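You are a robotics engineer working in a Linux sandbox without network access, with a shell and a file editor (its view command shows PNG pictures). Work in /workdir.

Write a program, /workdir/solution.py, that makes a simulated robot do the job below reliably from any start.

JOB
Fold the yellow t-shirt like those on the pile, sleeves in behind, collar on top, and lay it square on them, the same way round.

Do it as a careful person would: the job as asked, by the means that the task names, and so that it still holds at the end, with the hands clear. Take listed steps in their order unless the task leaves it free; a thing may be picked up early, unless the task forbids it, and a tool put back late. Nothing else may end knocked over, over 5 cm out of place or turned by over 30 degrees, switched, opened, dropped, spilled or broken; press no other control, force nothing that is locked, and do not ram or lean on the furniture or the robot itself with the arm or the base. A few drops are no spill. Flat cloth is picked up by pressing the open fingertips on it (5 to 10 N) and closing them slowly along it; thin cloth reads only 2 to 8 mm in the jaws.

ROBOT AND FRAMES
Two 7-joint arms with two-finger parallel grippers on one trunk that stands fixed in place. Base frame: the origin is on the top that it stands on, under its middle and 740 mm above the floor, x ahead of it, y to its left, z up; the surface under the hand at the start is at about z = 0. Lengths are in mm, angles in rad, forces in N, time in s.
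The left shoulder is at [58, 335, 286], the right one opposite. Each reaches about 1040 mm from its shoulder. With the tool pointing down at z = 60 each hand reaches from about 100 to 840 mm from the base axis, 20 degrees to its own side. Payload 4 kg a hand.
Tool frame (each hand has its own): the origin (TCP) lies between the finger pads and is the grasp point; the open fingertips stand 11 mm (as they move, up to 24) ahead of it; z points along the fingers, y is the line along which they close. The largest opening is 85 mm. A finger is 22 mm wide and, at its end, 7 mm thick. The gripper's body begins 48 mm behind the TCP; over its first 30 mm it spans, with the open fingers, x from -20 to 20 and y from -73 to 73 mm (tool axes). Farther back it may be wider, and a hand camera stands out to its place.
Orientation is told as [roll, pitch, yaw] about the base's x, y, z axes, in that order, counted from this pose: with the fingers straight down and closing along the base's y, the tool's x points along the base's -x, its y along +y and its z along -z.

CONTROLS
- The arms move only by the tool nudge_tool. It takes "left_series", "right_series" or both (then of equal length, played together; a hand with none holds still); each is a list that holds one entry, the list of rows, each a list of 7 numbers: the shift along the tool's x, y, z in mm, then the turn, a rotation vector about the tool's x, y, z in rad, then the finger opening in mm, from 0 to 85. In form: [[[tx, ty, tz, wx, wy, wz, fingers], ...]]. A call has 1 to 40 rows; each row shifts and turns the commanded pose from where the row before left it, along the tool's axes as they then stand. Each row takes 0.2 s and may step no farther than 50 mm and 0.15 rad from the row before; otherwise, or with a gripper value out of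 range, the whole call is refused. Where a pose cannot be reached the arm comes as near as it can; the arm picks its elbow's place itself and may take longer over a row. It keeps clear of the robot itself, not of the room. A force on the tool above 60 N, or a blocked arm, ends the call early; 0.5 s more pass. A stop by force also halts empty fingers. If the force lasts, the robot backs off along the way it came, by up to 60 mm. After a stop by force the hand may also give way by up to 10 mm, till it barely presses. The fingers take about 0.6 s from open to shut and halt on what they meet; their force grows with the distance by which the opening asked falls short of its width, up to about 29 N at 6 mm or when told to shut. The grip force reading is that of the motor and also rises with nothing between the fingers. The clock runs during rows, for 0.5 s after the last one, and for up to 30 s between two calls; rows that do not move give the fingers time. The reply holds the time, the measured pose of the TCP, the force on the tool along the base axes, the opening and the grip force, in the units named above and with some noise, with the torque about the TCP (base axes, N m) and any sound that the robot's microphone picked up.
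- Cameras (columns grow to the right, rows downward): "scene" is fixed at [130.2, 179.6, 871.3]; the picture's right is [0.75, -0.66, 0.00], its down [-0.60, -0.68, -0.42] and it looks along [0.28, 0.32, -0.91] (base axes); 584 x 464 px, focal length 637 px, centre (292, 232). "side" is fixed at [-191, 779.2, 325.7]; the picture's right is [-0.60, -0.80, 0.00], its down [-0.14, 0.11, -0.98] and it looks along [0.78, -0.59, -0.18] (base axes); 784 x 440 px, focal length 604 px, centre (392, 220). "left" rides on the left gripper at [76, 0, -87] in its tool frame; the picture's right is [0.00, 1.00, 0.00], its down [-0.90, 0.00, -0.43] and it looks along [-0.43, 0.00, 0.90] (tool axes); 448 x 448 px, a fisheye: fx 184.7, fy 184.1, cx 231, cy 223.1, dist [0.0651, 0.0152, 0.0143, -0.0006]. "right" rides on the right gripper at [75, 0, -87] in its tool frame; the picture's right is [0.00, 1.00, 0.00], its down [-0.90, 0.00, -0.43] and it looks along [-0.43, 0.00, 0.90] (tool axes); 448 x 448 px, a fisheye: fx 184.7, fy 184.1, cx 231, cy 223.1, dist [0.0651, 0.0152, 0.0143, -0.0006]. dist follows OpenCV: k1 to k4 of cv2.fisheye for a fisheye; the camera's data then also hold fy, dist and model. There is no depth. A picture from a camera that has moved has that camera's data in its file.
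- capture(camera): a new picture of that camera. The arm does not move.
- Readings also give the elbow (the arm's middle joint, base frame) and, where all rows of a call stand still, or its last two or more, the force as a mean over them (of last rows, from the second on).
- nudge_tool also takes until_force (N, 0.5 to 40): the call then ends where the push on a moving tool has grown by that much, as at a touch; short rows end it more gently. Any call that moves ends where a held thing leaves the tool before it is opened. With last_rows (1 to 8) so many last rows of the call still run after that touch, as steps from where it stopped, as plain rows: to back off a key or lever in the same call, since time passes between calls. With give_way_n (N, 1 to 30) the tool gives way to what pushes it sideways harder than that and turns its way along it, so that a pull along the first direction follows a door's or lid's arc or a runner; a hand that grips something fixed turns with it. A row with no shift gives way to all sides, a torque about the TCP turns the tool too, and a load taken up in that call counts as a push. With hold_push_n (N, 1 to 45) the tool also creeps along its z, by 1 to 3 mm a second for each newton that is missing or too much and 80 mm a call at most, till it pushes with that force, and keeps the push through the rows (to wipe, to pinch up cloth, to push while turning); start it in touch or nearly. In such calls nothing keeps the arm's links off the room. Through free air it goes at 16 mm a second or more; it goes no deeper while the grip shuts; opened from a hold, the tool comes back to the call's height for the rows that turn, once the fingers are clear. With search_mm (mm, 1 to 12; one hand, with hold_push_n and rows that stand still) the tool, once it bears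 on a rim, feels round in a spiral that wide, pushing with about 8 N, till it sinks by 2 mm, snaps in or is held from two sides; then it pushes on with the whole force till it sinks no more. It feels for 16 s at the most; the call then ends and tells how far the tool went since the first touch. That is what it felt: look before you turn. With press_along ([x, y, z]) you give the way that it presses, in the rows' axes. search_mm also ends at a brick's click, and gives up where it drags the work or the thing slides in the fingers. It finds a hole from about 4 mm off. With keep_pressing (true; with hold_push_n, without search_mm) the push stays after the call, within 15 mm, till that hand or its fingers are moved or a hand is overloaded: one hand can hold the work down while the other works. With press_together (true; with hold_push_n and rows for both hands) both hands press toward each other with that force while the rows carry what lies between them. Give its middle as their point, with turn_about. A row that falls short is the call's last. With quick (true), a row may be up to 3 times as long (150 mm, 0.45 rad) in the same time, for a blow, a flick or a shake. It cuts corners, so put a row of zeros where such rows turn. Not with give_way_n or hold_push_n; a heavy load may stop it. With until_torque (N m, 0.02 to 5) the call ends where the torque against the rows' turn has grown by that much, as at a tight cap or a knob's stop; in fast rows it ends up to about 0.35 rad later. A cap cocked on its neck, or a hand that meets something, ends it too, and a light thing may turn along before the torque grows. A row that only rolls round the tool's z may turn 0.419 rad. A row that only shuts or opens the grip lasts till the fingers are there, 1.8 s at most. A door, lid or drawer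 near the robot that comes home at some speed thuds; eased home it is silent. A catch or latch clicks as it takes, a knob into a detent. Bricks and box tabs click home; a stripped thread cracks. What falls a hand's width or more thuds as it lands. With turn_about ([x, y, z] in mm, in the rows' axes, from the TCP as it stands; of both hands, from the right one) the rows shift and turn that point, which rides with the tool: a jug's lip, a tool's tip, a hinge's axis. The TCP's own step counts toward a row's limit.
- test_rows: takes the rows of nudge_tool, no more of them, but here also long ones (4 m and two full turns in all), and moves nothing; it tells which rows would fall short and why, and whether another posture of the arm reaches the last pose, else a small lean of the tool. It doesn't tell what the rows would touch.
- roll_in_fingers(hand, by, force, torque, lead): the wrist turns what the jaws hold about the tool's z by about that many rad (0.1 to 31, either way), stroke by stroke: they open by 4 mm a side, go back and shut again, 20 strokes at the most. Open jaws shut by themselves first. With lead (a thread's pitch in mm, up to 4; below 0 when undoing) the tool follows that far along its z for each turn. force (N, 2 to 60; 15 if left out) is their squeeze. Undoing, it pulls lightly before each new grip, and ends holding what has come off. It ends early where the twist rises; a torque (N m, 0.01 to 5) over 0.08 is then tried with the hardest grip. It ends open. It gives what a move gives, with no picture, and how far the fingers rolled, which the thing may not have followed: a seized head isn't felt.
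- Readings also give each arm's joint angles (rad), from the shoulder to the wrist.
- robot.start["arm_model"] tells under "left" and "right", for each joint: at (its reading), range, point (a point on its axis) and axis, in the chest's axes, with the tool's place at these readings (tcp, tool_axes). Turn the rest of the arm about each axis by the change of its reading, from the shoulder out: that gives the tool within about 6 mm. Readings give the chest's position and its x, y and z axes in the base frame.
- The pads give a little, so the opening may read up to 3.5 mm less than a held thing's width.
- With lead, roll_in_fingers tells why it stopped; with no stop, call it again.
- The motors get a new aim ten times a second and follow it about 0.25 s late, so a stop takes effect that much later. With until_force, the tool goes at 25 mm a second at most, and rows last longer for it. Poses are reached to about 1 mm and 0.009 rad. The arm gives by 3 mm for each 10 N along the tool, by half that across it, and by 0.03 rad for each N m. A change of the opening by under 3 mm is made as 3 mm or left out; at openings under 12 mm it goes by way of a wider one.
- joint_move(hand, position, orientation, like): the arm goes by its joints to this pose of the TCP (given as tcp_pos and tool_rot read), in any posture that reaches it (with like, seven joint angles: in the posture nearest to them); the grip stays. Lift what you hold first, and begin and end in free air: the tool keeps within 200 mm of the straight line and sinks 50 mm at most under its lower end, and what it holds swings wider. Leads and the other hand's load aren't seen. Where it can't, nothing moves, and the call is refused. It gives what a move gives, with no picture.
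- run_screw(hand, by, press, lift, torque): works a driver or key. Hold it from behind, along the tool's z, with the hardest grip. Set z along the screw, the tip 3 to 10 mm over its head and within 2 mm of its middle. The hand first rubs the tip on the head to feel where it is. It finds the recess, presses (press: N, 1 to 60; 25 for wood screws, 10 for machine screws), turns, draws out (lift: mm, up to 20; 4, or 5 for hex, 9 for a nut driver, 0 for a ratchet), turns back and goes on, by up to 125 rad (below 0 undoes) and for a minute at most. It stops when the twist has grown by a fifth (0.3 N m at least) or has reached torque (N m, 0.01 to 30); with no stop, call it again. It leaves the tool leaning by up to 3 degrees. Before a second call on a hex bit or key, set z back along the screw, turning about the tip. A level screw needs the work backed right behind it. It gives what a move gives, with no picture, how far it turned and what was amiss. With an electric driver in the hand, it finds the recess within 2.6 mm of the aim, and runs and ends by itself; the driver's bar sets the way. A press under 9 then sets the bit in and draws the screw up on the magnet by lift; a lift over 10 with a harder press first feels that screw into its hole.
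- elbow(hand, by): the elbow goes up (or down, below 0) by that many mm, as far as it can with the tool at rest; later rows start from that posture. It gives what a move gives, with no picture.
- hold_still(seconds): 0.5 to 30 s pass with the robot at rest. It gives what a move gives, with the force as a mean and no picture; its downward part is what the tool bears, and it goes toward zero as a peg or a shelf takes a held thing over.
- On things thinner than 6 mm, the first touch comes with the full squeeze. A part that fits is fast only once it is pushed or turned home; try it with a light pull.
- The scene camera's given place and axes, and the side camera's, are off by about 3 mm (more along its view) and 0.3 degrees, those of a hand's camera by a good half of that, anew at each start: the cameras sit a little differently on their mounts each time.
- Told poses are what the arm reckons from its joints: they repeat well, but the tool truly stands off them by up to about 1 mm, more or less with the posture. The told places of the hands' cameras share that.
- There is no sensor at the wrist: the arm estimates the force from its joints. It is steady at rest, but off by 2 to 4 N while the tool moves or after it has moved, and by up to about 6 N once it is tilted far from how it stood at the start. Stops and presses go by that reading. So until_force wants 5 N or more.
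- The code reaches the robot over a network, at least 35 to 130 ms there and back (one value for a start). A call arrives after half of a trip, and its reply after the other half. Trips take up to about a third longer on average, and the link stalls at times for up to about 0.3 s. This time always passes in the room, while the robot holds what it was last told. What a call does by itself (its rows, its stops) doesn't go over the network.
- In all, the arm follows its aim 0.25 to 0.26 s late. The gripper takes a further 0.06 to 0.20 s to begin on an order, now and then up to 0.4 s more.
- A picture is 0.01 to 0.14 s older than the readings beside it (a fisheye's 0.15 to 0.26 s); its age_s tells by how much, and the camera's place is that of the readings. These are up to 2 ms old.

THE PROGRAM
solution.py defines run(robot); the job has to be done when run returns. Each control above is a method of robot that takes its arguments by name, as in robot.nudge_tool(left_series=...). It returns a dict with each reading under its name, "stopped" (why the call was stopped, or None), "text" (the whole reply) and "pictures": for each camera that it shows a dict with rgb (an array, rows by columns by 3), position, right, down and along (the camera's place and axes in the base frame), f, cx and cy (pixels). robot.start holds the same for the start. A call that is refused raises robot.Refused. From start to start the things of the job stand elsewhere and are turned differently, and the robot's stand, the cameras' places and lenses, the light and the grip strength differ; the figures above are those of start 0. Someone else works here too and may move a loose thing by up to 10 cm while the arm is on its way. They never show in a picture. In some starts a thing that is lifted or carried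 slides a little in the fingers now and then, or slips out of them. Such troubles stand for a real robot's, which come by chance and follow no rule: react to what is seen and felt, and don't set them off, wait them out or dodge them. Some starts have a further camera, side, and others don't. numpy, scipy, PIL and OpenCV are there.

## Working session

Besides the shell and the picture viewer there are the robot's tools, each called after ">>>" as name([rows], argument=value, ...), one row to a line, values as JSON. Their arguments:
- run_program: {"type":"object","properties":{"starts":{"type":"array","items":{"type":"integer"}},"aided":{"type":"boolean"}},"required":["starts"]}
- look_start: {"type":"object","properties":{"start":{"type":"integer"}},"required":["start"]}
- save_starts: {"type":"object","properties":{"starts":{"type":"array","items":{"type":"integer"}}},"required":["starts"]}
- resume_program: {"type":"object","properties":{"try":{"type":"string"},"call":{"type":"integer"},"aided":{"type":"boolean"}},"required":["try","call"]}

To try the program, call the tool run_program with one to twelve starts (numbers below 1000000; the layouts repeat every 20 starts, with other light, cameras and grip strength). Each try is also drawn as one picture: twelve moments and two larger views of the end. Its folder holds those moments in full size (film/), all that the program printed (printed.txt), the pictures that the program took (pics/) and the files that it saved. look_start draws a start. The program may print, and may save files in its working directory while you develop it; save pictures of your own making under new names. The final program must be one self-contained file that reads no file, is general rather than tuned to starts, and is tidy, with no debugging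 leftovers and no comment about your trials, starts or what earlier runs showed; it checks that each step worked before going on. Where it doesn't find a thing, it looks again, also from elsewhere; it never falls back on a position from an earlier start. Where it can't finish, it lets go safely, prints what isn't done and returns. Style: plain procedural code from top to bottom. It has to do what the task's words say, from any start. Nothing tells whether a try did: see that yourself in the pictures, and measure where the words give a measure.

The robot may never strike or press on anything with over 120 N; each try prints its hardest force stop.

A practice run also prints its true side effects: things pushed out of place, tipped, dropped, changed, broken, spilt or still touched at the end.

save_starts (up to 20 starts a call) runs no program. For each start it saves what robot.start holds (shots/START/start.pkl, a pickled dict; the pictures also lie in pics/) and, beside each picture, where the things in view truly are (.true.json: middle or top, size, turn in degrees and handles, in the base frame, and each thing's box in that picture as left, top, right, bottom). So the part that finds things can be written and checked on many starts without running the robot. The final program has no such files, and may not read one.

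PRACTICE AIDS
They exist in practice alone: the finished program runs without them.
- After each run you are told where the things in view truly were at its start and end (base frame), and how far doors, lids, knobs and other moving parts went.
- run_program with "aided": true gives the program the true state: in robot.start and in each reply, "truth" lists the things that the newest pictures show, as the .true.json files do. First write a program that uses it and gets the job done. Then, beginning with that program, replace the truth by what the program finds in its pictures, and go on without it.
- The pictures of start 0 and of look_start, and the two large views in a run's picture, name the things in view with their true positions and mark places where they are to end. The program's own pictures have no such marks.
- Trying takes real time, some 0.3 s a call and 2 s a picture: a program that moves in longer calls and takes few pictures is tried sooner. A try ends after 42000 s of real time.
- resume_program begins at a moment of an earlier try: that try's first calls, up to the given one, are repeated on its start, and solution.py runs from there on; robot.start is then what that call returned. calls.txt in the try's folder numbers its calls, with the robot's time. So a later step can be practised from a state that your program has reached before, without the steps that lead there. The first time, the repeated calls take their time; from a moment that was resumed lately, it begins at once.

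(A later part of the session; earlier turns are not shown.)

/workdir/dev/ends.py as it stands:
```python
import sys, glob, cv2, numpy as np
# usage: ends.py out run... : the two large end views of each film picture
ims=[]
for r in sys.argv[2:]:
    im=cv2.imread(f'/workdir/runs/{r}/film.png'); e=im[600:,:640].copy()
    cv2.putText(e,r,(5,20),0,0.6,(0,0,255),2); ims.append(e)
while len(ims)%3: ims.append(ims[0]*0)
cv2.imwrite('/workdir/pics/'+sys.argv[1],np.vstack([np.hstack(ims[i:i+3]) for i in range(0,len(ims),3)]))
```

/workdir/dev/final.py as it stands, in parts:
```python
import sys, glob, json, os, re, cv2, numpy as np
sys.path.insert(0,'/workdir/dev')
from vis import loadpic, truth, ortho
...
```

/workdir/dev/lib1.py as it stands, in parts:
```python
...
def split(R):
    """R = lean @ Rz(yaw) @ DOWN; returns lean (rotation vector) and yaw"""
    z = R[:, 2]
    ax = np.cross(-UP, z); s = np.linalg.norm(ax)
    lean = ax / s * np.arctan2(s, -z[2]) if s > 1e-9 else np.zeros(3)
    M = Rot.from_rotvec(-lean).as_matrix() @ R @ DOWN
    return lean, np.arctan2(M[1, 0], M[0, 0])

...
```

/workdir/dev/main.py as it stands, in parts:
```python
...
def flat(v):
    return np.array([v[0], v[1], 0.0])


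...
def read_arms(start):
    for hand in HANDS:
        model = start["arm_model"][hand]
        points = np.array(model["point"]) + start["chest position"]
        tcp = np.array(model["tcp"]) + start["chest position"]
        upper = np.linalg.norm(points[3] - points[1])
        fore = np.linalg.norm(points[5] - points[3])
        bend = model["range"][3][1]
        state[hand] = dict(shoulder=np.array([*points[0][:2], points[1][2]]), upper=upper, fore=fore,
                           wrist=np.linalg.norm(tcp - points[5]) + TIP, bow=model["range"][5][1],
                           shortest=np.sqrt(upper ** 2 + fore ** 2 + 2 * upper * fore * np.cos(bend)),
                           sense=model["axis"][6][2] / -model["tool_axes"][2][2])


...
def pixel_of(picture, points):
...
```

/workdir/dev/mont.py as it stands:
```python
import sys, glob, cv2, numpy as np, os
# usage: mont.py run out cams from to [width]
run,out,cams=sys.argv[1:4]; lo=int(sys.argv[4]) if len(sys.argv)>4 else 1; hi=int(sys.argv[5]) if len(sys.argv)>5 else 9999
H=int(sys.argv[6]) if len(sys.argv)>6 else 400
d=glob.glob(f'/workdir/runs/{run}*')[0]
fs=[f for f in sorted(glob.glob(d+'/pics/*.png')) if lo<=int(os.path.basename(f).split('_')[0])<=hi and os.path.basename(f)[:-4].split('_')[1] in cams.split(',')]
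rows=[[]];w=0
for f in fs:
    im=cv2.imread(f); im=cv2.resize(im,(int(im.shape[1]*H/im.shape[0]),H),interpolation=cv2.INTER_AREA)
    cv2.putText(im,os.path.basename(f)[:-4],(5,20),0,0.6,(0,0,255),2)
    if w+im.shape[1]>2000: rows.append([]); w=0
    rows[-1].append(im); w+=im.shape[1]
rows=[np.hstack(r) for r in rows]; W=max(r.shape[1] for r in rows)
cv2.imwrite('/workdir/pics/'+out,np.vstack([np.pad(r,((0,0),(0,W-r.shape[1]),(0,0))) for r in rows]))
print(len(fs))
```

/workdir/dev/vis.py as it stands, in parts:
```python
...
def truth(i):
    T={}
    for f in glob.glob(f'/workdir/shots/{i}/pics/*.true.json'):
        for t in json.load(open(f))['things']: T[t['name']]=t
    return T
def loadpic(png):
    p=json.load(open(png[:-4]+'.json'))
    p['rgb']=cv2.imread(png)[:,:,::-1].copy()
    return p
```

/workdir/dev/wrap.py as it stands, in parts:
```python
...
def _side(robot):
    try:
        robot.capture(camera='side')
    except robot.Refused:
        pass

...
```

View /workdir/pics/f.png

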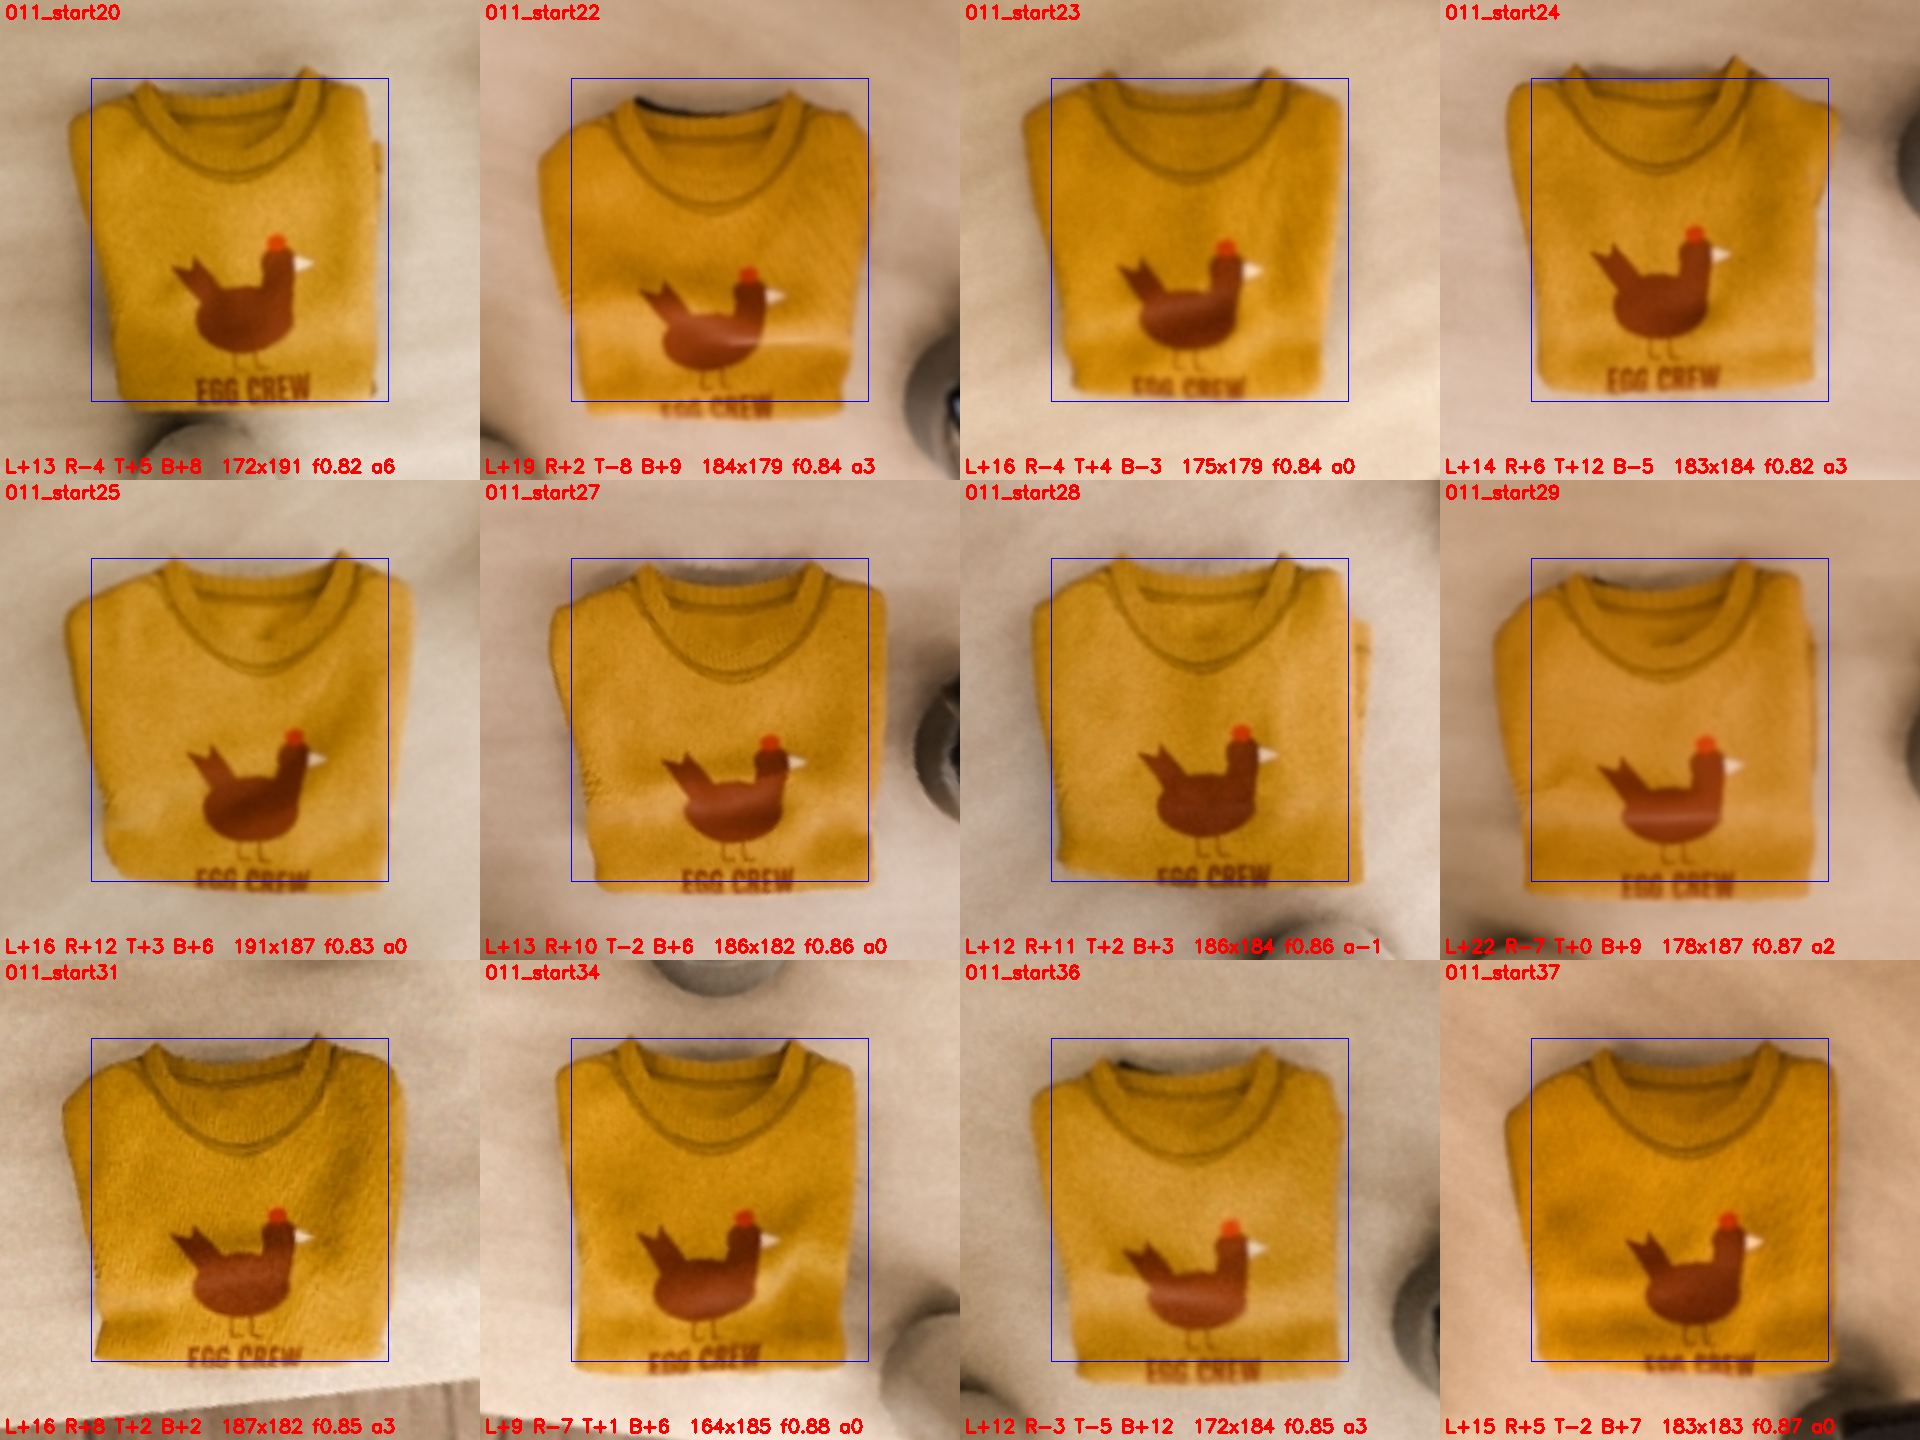

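```bash
cd /workdir && ls runs/011_start25 runs/011_start25/film; cat shots/5/pics/*scene.true.json | head -c 2500; echo; grep '^#' runs/011_start25/printed.txt
```

```text
runs/011_start25:
calls.txt
film
film.png
pics
printed.txt
solution.py

runs/011_start25/film:
00_0s.png
01_0s.png
02_11s.png
03_31s.png
04_40s.png
05_57s.png
06_70s.png
07_83s.png
08_94s.png
09_119s.png
10_131s.png
11_142s.png
{"time_s": 0.0, "things": [{"name": "yellow t-shirt", "centre": [468.0, 392.0, 2.0], "corners": [[424.0, 614.0, 2.0], [243.0, 415.0, 4.0], [392.0, 179.0, 3.0], [674.0, 488.0, 3.0]], "top_z": 9.0, "own_corners": [[424.0, 614.0, 2.0], [243.0, 415.0, 4.0], [392.0, 179.0, 3.0], [674.0, 488.0, 3.0]], "lies_open": 1.0, "neck": [587.0, 284.0, 2.0], "box": [218, 211, 432, 410]}, {"name": "folded blue t-shirt", "centre": [211.0, 119.0, 30.0], "size": [163.0, 178.0, 20.0], "yaw": -168.0, "tilt": 0, "foot_top_z": [20.0, 40.0], "box": [130, 177, 221, 262]}, {"name": "folded green t-shirt", "centre": [217.0, 114.0, 10.0], "size": [163.0, 178.0, 20.0], "yaw": -171.0, "tilt": 0, "foot_top_z": [-2.0, 22.0], "box": [141, 232, 220, 269]}]}
# FLARE 22.0 ['scene', 'right', 'left', 'side']
# look_at_pile middle [210. 121.] dir -167.7 size 166 177 top 39
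# look_at_shirt origin [336. 517.] up -42.5 len 352 L [132. 133. 152.] R [134. 133. 154.] max 213 213
# choose_shift [  8. -56.   0.]
# look_at_shirt origin [345. 462.] up -42.6 len 352 L [133. 133. 150.] R [131. 132. 152.] max 213 212
# choose_shift None
# has_moved False
# take_hold (True, [4.4, 3.9])
# follow (True, 5, [3.9, 3.9])
# follow (True, 11, [3.9, 3.9])
# look_at_shirt origin [323. 381.] up -57.4 len 356 L [129. 132. 146.] R [61. 63. 61.] max 214 64
# has_moved False
# take_hold (True, [4.4, 3.9])
# follow (True, 5, [3.9, 3.9])
# follow (True, 11, [3.9, 3.9])
# look_at_shirt origin [347. 392.] up -57.4 len 352 L [72. 73. 76.] R [75. 74. 67.] max 77 75
# has_moved False
# take_hold (True, [6.0, 7.1])
# follow (True, 2, [5.5, 7.1])
# follow (True, 10, [5.5, 6.9])
# follow (True, 17, [5.5, 6.9])
# has_moved False
# misfit [14. 10.  4.  3.]
```

```bash
cd /workdir && python3 dev/ends.py e.png 011_start{20,22,23,24,25,27}
```

```text
(no output)
```

View /workdir/runs/011_start25/film.png

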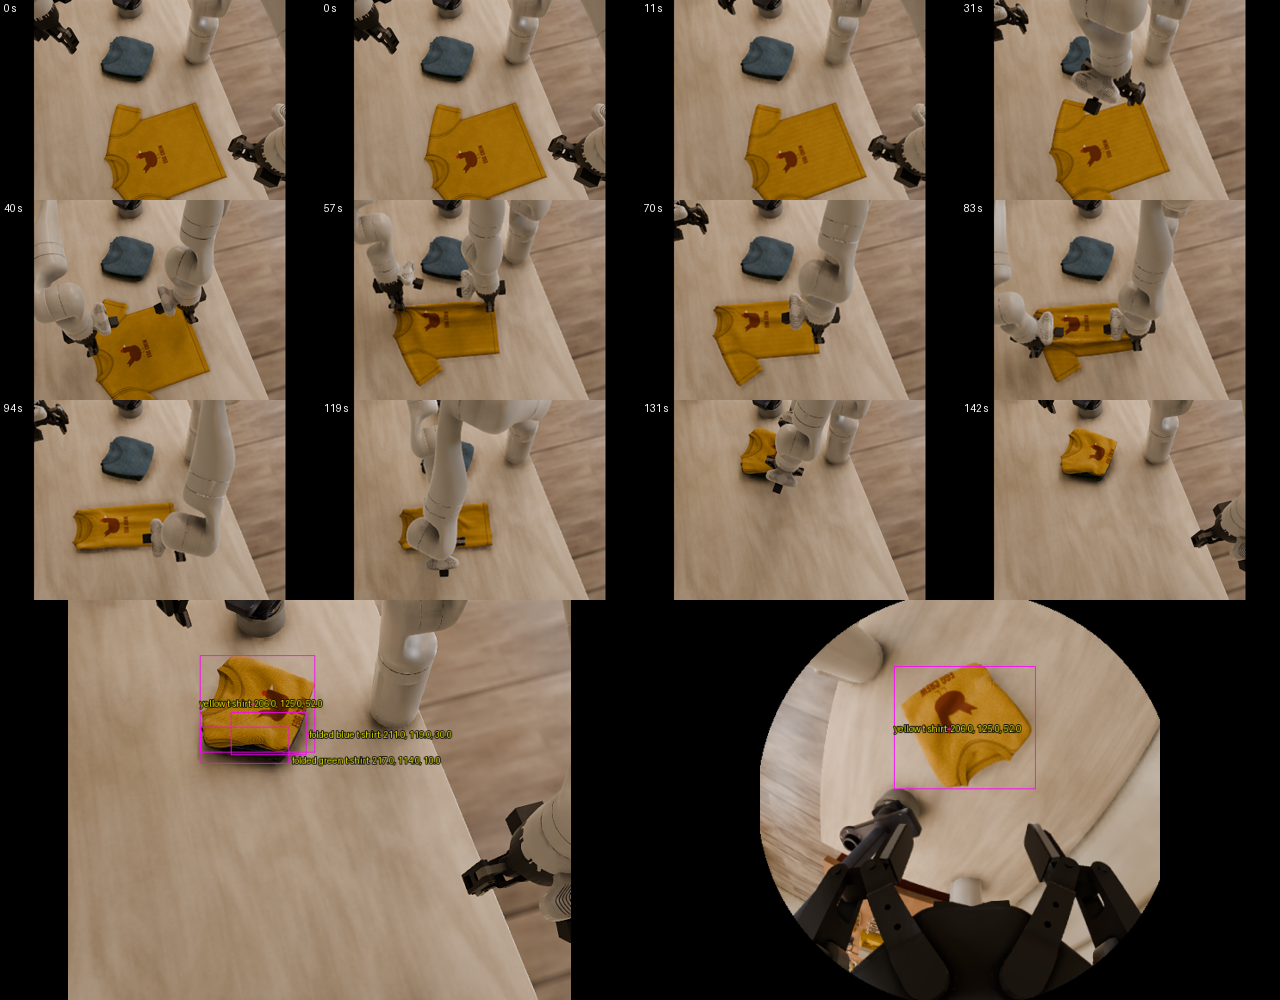

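```bash
cd /workdir && cat > dev/sides.py <<'EOF'
import sys, glob, cv2, numpy as np
sys.path.insert(0,'/workdir/dev')
from vis import loadpic, truth
import main as b
# usage: sides.py out idx run... : crop of a side picture round the pile
def pile_of(n):
    p=truth(n%20).get('folded blue t-shirt')
    return np.array([111,145,0.]) if p is None else b.flat(p['centre'])
ims=[]; idx=int(sys.argv[2])
for run in sys.argv[3:]:
    n=int(run.split('start')[1]); fs=sorted(glob.glob(f'/workdir/runs/{run}/pics/*_side.png'))
    if not fs: continue
    p=loadpic(fs[idx]); c=pile_of(n)+50*b.UP
    u,v=b.pixel_of(p,c[None]); d=(c-np.array(p['position']))@np.array(p['along']); s=p['f']/d
    K=2.0/s
    M=np.array([[K,0,320-K*u[0]],[0,K,200-K*v[0]]])
    im=cv2.warpAffine(np.ascontiguousarray(p['rgb'][:,:,::-1]),M,(640,340),flags=cv2.INTER_CUBIC)
    cv2.putText(im,run,(5,20),0,0.6,(0,0,255),2); ims.append(im)
while len(ims)%3: ims.append(ims[0]*0)
cv2.imwrite('/workdir/pics/'+sys.argv[1],np.vstack([np.hstack(ims[i:i+3]) for i in range(0,len(ims),3)]))
EOF
python3 dev/sides.py s.png -1 011_start{20,22,23,24,25,27,28,29,31,34,36,37}
```

```text
(no output)
```

View /workdir/pics/s.png

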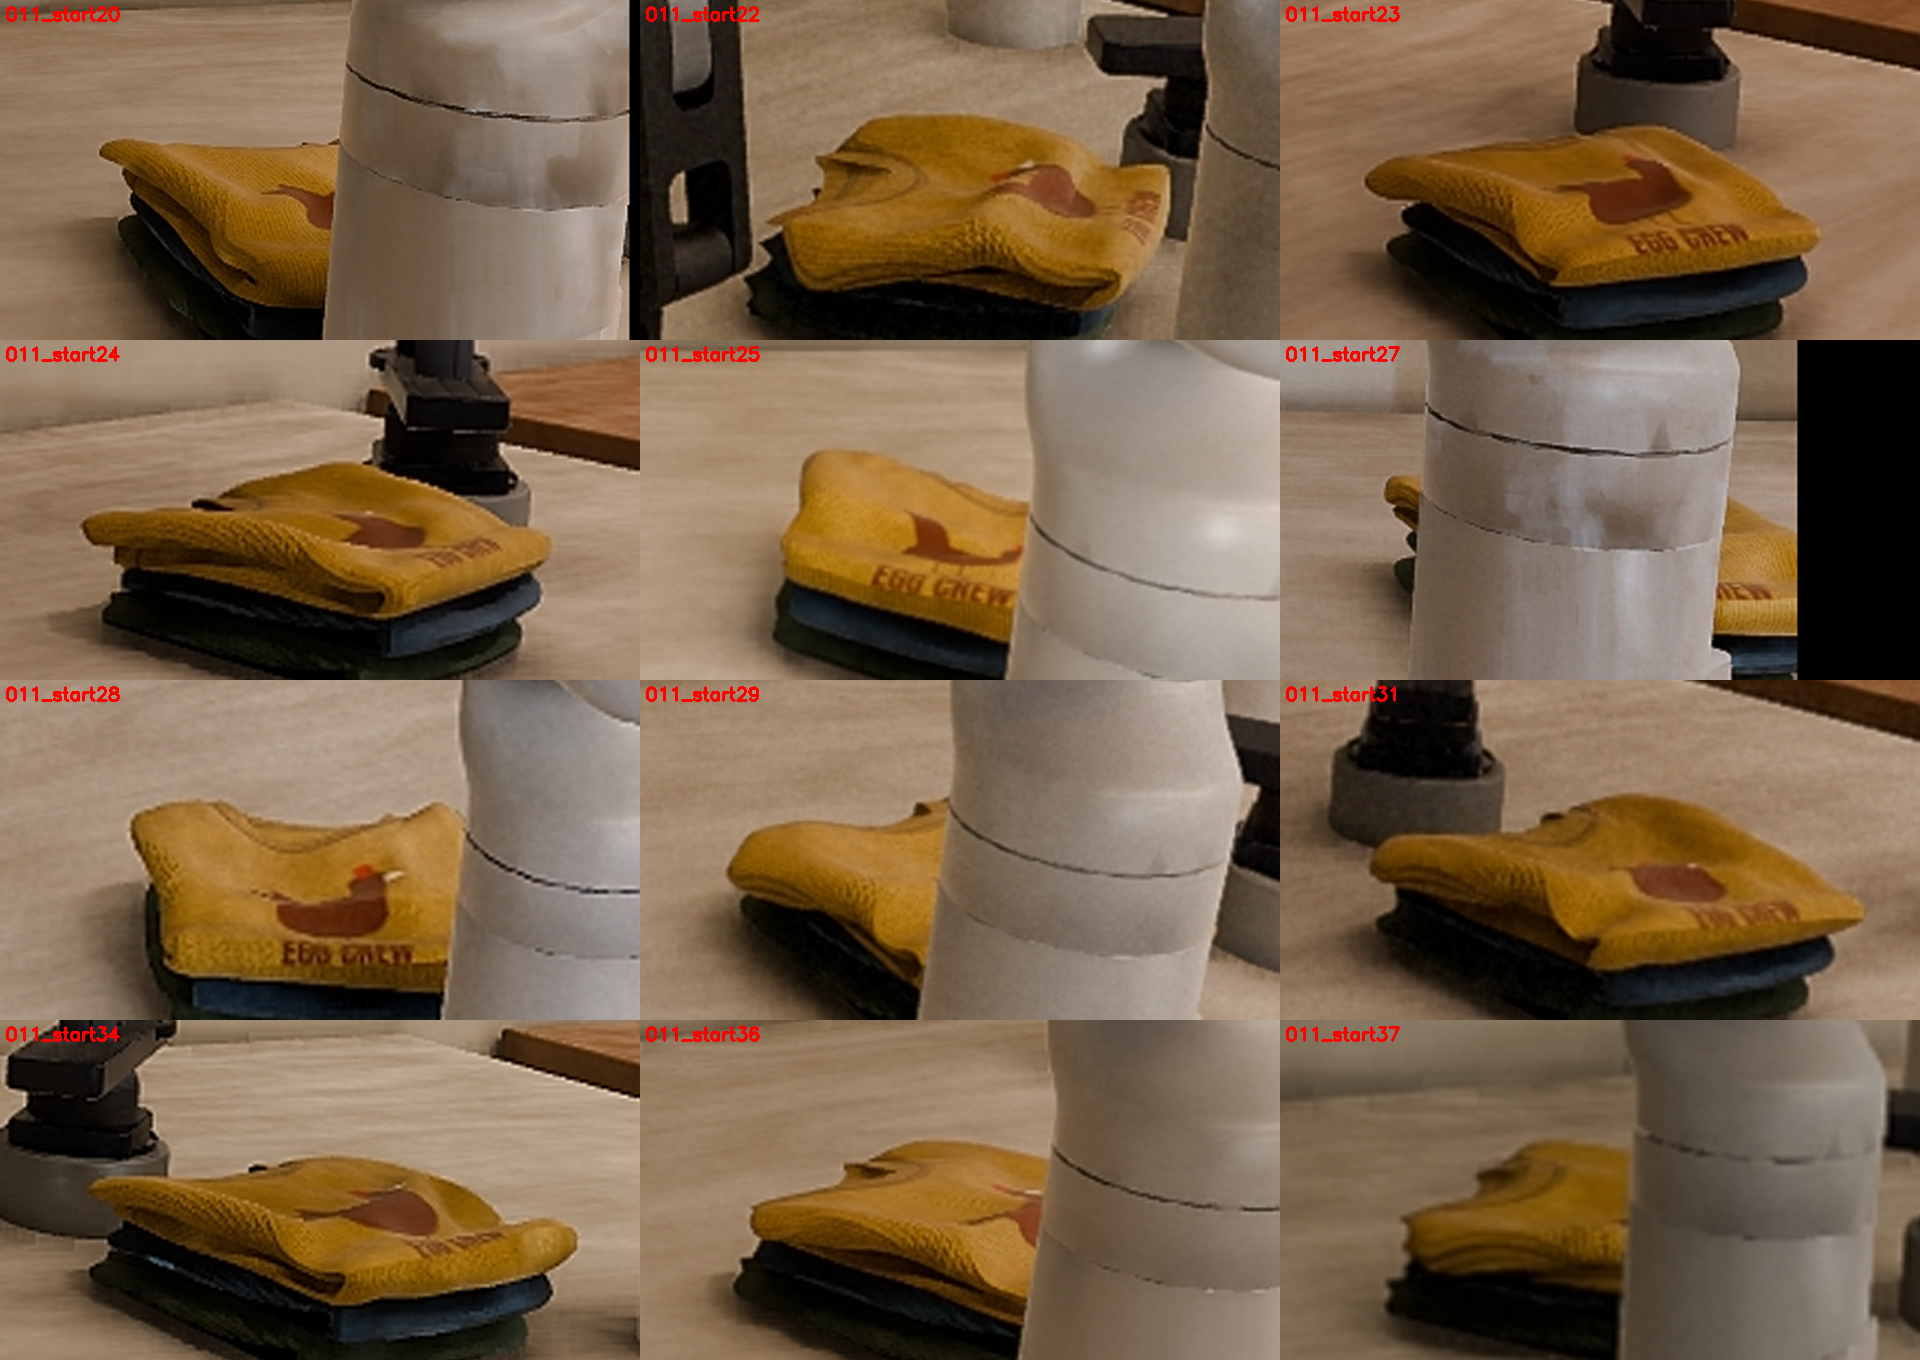

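```bash
cd /workdir && grep -h -i 'corners' runs/008_start*/printed.txt runs/009*/printed.txt | tail -8 | cut -c1-700; ls runs/011_start25/pics | tail -12; cat dev/vis.py; for n in 20 22 23 24 25 27 28 29 31 34 36 37; do echo $n $(grep '^# look_at_shirt' runs/011_start$n/printed.txt | tail -2 | sed 's/.*len/len/'); done
```

```text
# LOOK2 [{'centre': [451.0, -296.0, 6.0], 'top_z': 19.0, 'own_corners': [[586.0, -161.0, 2.0], [468.0, -107.0, 2.0], [373.0, -330.0, 1.0], [391.0, -362.0, 7.0]], 'neck': [388.0, -441.0, 2.0]}]
# cross pinched [{'centre': [454.0, -294.0, 6.0], 'top_z': 27.0, 'own_corners': [[579.0, -180.0, 2.0], [460.0, -129.0, 2.0], [385.0, -316.0, 1.0], [401.0, -349.0, 8.0]], 'neck': [401.0, -425.0, 2.0]}]
# half up [{'centre': [456.0, -286.0, 48.0], 'top_z': 123.0, 'own_corners': [[547.0, -236.0, 2.0], [441.0, -177.0, 2.0], [395.0, -259.0, 1.0], [459.0, -279.0, 2.0]], 'neck': [421.0, -377.0, 2.0]}]
# hangs [{'centre': [458.0, -281.0, 155.0], 'top_z': 239.0, 'own_corners': [[536.0, -311.0, 70.0], [407.0, -219.0, 81.0], [406.0, -243.0, 111.0], [464.0, -279.0, 113.0]], 'neck': [459.0, -299.0, 64.0]}]
# before pile [{'centre': [117.0, -59.0, 102.0], 'top_z': 185.0, 'own_corners': [[151.0, -137.0, 19.0], [120.0, 24.0, 28.0], [106.0, 9.0, 55.0], [120.0, -63.0, 61.0]], 'neck': [100.0, -81.0, 13.0]}]
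# brushing [{'centre': [203.0, -21.0, 95.0], 'top_z': 173.0, 'own_corners': [[199.0, -118.0, 28.0], [139.0, 47.0, 38.0], [162.0, 31.0, 52.0], [193.0, -24.0, 57.0]], 'neck': [160.0, -54.0, 21.0]}]
# on pile [{'centre': [259.0, 3.0, 49.0], 'top_z': 72.0, 'own_corners': [[225.0, -112.0, 40.0], [162.0, 59.0, 38.0], [191.0, 43.0, 47.0], [224.0, -10.0, 47.0]], 'neck': [180.0, -46.0, 42.0]}]
# END [{'centre': [259.0, 3.0, 48.0], 'top_z': 68.0, 'own_corners': [[225.0, -112.0, 40.0], [161.0, 59.0, 37.0], [190.0, 43.0, 47.0], [223.0, -10.0, 46.0]], 'neck': [180.0, -46.0, 42.0]}]
090_side.json
090_side.png
091_scene.json
091_scene.png
092_left.json
092_left.png
093_right.json
093_right.png
100_right.json
100_right.png
101_side.json
101_side.png
import numpy as np, cv2, pickle, json, glob
def project(pic, P):
    P=np.asarray(P,float)
    d=P-np.asarray(pic['position'],float)
    x=d@np.asarray(pic['right'],float); y=d@np.asarray(pic['down'],float); z=d@np.asarray(pic['along'],float)
    if pic.get('model')=='fisheye':
        r=np.hypot(x,y); th=np.arctan2(r,z); k=pic['dist']
        td=th*(1+k[0]*th**2+k[1]*th**4+k[2]*th**6+k[3]*th**8)
        s=td/np.maximum(r,1e-9)
        u=pic['cx']+pic['f']*x*s; v=pic['cy']+pic.get('fy',pic['f'])*y*s
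        ok=th<1.3
    else:
        ok=z>1
        zz=np.where(ok,z,1)
        u=pic['cx']+pic['f']*x/zz; v=pic['cy']+pic.get('fy',pic['f'])*y/zz
    return np.where(ok,u,-1e3),np.where(ok,v,-1e3)
def ortho(pic, origin, ex, ey, w, h, mm=1.0, z=0.0):
    """image col along ex, row along ey; origin at centre"""
    a=(np.arange(w)-w/2)*mm; b=(np.arange(h)-h/2)*mm
    A,B=np.meshgrid(a,b)
    P=np.zeros((h,w,3)); P[...,0]=origin[0]+A*ex[0]+B*ey[0]; P[...,1]=origin[1]+A*ex[1]+B*ey[1]; P[...,2]=z
    u,v=project(pic,P)
    return cv2.remap(pic['rgb'],u.astype(np.float32),v.astype(np.float32),cv2.INTER_LINEAR)
def load(i):
    return pickle.load(open(f'/workdir/shots/{i}/start.pkl','rb'))
def truth(i):
    T={}
    for f in glob.glob(f'/workdir/shots/{i}/pics/*.true.json'):
        for t in json.load(open(f))['things']: T[t['name']]=t
    return T
def loadpic(png):
    p=json.load(open(png[:-4]+'.json'))
    p['rgb']=cv2.imread(png)[:,:,::-1].copy()
    return p
20 len 346 L [127. 128. 150.] R [58. 61. 60.] max 208 61 len 346 L [70. 69. 73.] R [74. 71. 66.] max 74 74
22 len 348 L [130. 132. 153.] R [59. 61. 62.] max 212 64 len 348 L [74. 75. 75.] R [71. 71. 68.] max 76 72
23 len 348 L [134. 134. 157.] R [61. 63. 62.] max 213 63 len 347 L [68. 70. 71.] R [75. 76. 74.] max 72 76
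24 len 352 L [137. 138. 166.] R [65. 66. 61.] max 217 66 len 350 L [66. 68. 69.] R [81. 85. 83.] max 69 85
25 len 356 L [129. 132. 146.] R [61. 63. 61.] max 214 64 len 352 L [72. 73. 76.] R [75. 74. 67.] max 77 75
27 len 352 L [132. 133. 152.] R [66. 68. 66.] max 213 68 len 347 L [84. 83. 82.] R [73. 72. 72.] max 85 73
28 len 352 L [130. 132. 155.] R [70. 71. 67.] max 213 72 len 347 L [77. 76. 81.] R [90. 89. 77.] max 81 91
29 len 349 L [132. 132. 155.] R [65. 67. 68.] max 212 69 len 346 L [78. 76. 78.] R [77. 74. 75.] max 79 78
31 len 349 L [132. 133. 157.] R [69. 70. 66.] max 213 71 len 346 L [72. 76. 70.] R [77. 83. 78.] max 76 83
34 len 346 L [136. 135. 162.] R [63. 63. 59.] max 211 64 len 345 L [69. 70. 76.] R [71. 71. 67.] max 77 73
36 len 346 L [131. 130. 152.] R [62. 59. 59.] max 210 63 len 346 L [71. 72. 76.] R [70. 70. 69.] max 76 70
37 len 351 L [130. 131. 152.] R [69. 73. 68.] max 213 73 len 347 L [85. 82. 81.] R [82. 81. 76.] max 86 83grep: runs/009*/printed.txt: No such file or directory
```

```bash
cd /workdir && python3 dev/mont.py 011_start23 m.png side,scene 55 999 440; grep -v '^#' runs/011_start23/printed.txt | tail -22 | cut -c1-260
```

```text
9
[88.7] move<follow<fold_sides real 722 | l [320, -216, 134] y-1.88 l0.05 Fz1.6 w3.5 q137=1.0,-0.2,0.7 | r [225, -504, 134] y-1.88 l0.01 Fz0.2 w3.5 q137=-1.3,-0.5,-1.2
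[91.7] move<follow<fold_sides real 787 | l [443, -256, 10] y-1.89 l0.17 Fz3.0 w3.5 q137=0.9,-0.2,0.9 | r [349, -544, 9] y-1.89 l0.29 Fz1.3 w3.5 q137=-0.8,-0.3,-1.7
[94.4] move<let_go<fold_sides real 816 | l [457, -260, 95] y-1.88 l0.11 Fz1.1 w27.5 q137=0.9,-0.2,0.9 | r [363, -549, 95] y-1.88 l0.24 Fz0.7 w27.5 q137=-0.8,-0.4,-1.6
[97.7] move<park<look_at_shirt real 818 | l [335, 38, 199] y-0.81 l0.00 Fz1.1 w85.3 q137=0.9,0.1,0.0 | r [363, -548, 95] y-1.88 l0.24 Fz0.9 w27.5 q137=-0.8,-0.4,-1.6
[101.4] move<look_over<look_at_shirt real 821 | l [335, 38, 199] y-0.81 l0.00 Fz1.1 w85.3 q137=0.9,0.1,0.0 | r [244, -362, 289] y-0.17 l0.00 Fz-0.3 w84.8 q137=-1.1,-0.6,0.4
[102.5] look_over<look_at_shirt<fold_sides real 822 | l [335, 38, 199] y-0.81 l0.00 Fz1.0 w85.3 q137=0.9,0.1,0.0 | r [244, -362, 289] y-0.17 l0.00 Fz0.3 w84.8 q137=-1.1,-0.6,0.4
[109.1] move<take_hold<lay_on_pile real 831 | l [335, 38, 199] y-0.81 l0.01 Fz1.2 w85.3 q137=0.9,0.1,0.0 | r [395, -400, 101] y-0.32 l0.26 Fz1.4 w44.8 q137=-0.7,-0.7,-0.4
[112.5] settle<take_hold<lay_on_pile real 834 | l [335, 38, 199] y-0.81 l0.00 Fz1.0 w85.3 q137=0.9,0.1,0.0 | r [394, -400, 101] y-0.32 l0.26 Fz1.3 w44.8 q137=-0.2,0.0,0.0
[115.5] move<take_hold<lay_on_pile real 836 | l [285, -363, 99] y-0.31 l0.16 Fz1.9 w43.5 q137=1.3,0.1,-0.9 | r [394, -400, 101] y-0.32 l0.26 Fz1.2 w44.8 q137=-0.2,0.0,0.0
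[117.9] move<take_hold<lay_on_pile real 838 | l [287, -364, 65] y-0.32 l0.13 Fz1.5 w43.5 q137=1.3,0.2,-0.9 | r [394, -399, 50] y-0.31 l0.27 Fz1.9 w44.8 q137=-0.4,-0.2,-0.2
    !! [118] left hand out of reach, approached as far as the arm can: row 2 (row 2: the arm would meet the other arm; short by 14.0 mm and 0.035 rad)
[119.4] move<take_hold<lay_on_pile real 851 | l [285, -364, 9] y-0.32 l0.13 Fz1.2 w43.5 q137=1.3,0.2,-1.0 | r [394, -400, 8] y-0.32 l0.27 Fz2.1 w44.8 q137=-0.4,-0.2,-0.2
[129.0] take_hold<lay_on_pile<do_job real 1153 | l [287, -366, 5] y-0.32 l0.14 Fz7.1 w7.6 q137=1.3,0.2,-1.0 | r [393, -399, 5] y-0.32 l0.27 Fz7.9 w6.8 q137=-0.4,-0.2,-0.2
[130.2] move<follow<lay_on_pile real 1179 | l [286, -364, 36] y-0.32 l0.15 Fz1.4 w7.6 q137=1.3,0.1,-0.9 | r [393, -399, 38] y-0.32 l0.26 Fz0.7 w6.5 q137=-0.4,-0.2,-0.2
[135.9] move<follow<lay_on_pile real 1320 | l [136, -82, 216] y-1.17 l0.14 Fz2.5 w7.6 q137=1.3,-0.1,-0.3 | r [181, -186, 216] y-1.17 l0.27 Fz-0.2 w6.5 q137=-0.1,-0.4,-1.2
[140.2] move<follow<lay_on_pile real 1466 | l [314, -9, 48] y-1.18 l0.33 Fz5.7 w8.1 q137=0.5,-0.3,0.7 | r [356, -111, 48] y-1.17 l0.41 Fz9.9 w4.3 q137=0.2,-0.3,-1.6
[144.1] move<let_go<lay_on_pile real 1574 | l [322, -3, 132] y-1.17 l0.27 Fz0.4 w28.1 q137=0.5,-0.2,0.6 | r [367, -108, 131] y-1.18 l0.35 Fz-0.1 w28.4 q137=0.2,-0.3,-1.6
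[145.3] move<misfit<do_job real 1575 | l [322, -3, 132] y-1.17 l0.27 Fz1.2 w28.1 q137=0.5,-0.2,0.6 | r [436, -181, 191] y-1.18 l0.35 Fz1.7 w28.4 q137=-0.0,-0.3,-1.4
[149.0] move<park<misfit real 1577 | l [322, -3, 132] y-1.17 l0.27 Fz1.5 w28.1 q137=0.5,-0.2,0.6 | r [336, -620, 200] y-0.81 l0.00 Fz0.9 w85.3 q137=-0.9,-0.1,-0.0
[150.6] move<look_over<misfit real 1579 | l [236, -19, 223] y-1.10 l0.01 Fz1.7 w85.3 q137=1.0,-0.2,-0.1 | r [336, -620, 200] y-0.81 l0.00 Fz1.0 w85.3 q137=-0.9,-0.1,-0.0
[151.7] look_over<misfit<do_job real 1580 | l [237, -19, 222] y-1.10 l0.01 Fz1.8 w85.3 q137=1.0,-0.2,-0.1 | r [336, -620, 200] y-0.81 l0.00 Fz1.4 w85.3 q137=-0.9,-0.1,-0.0
The t-shirt lies folded on the pile; its edges are within 12 mm of the pile's.
```

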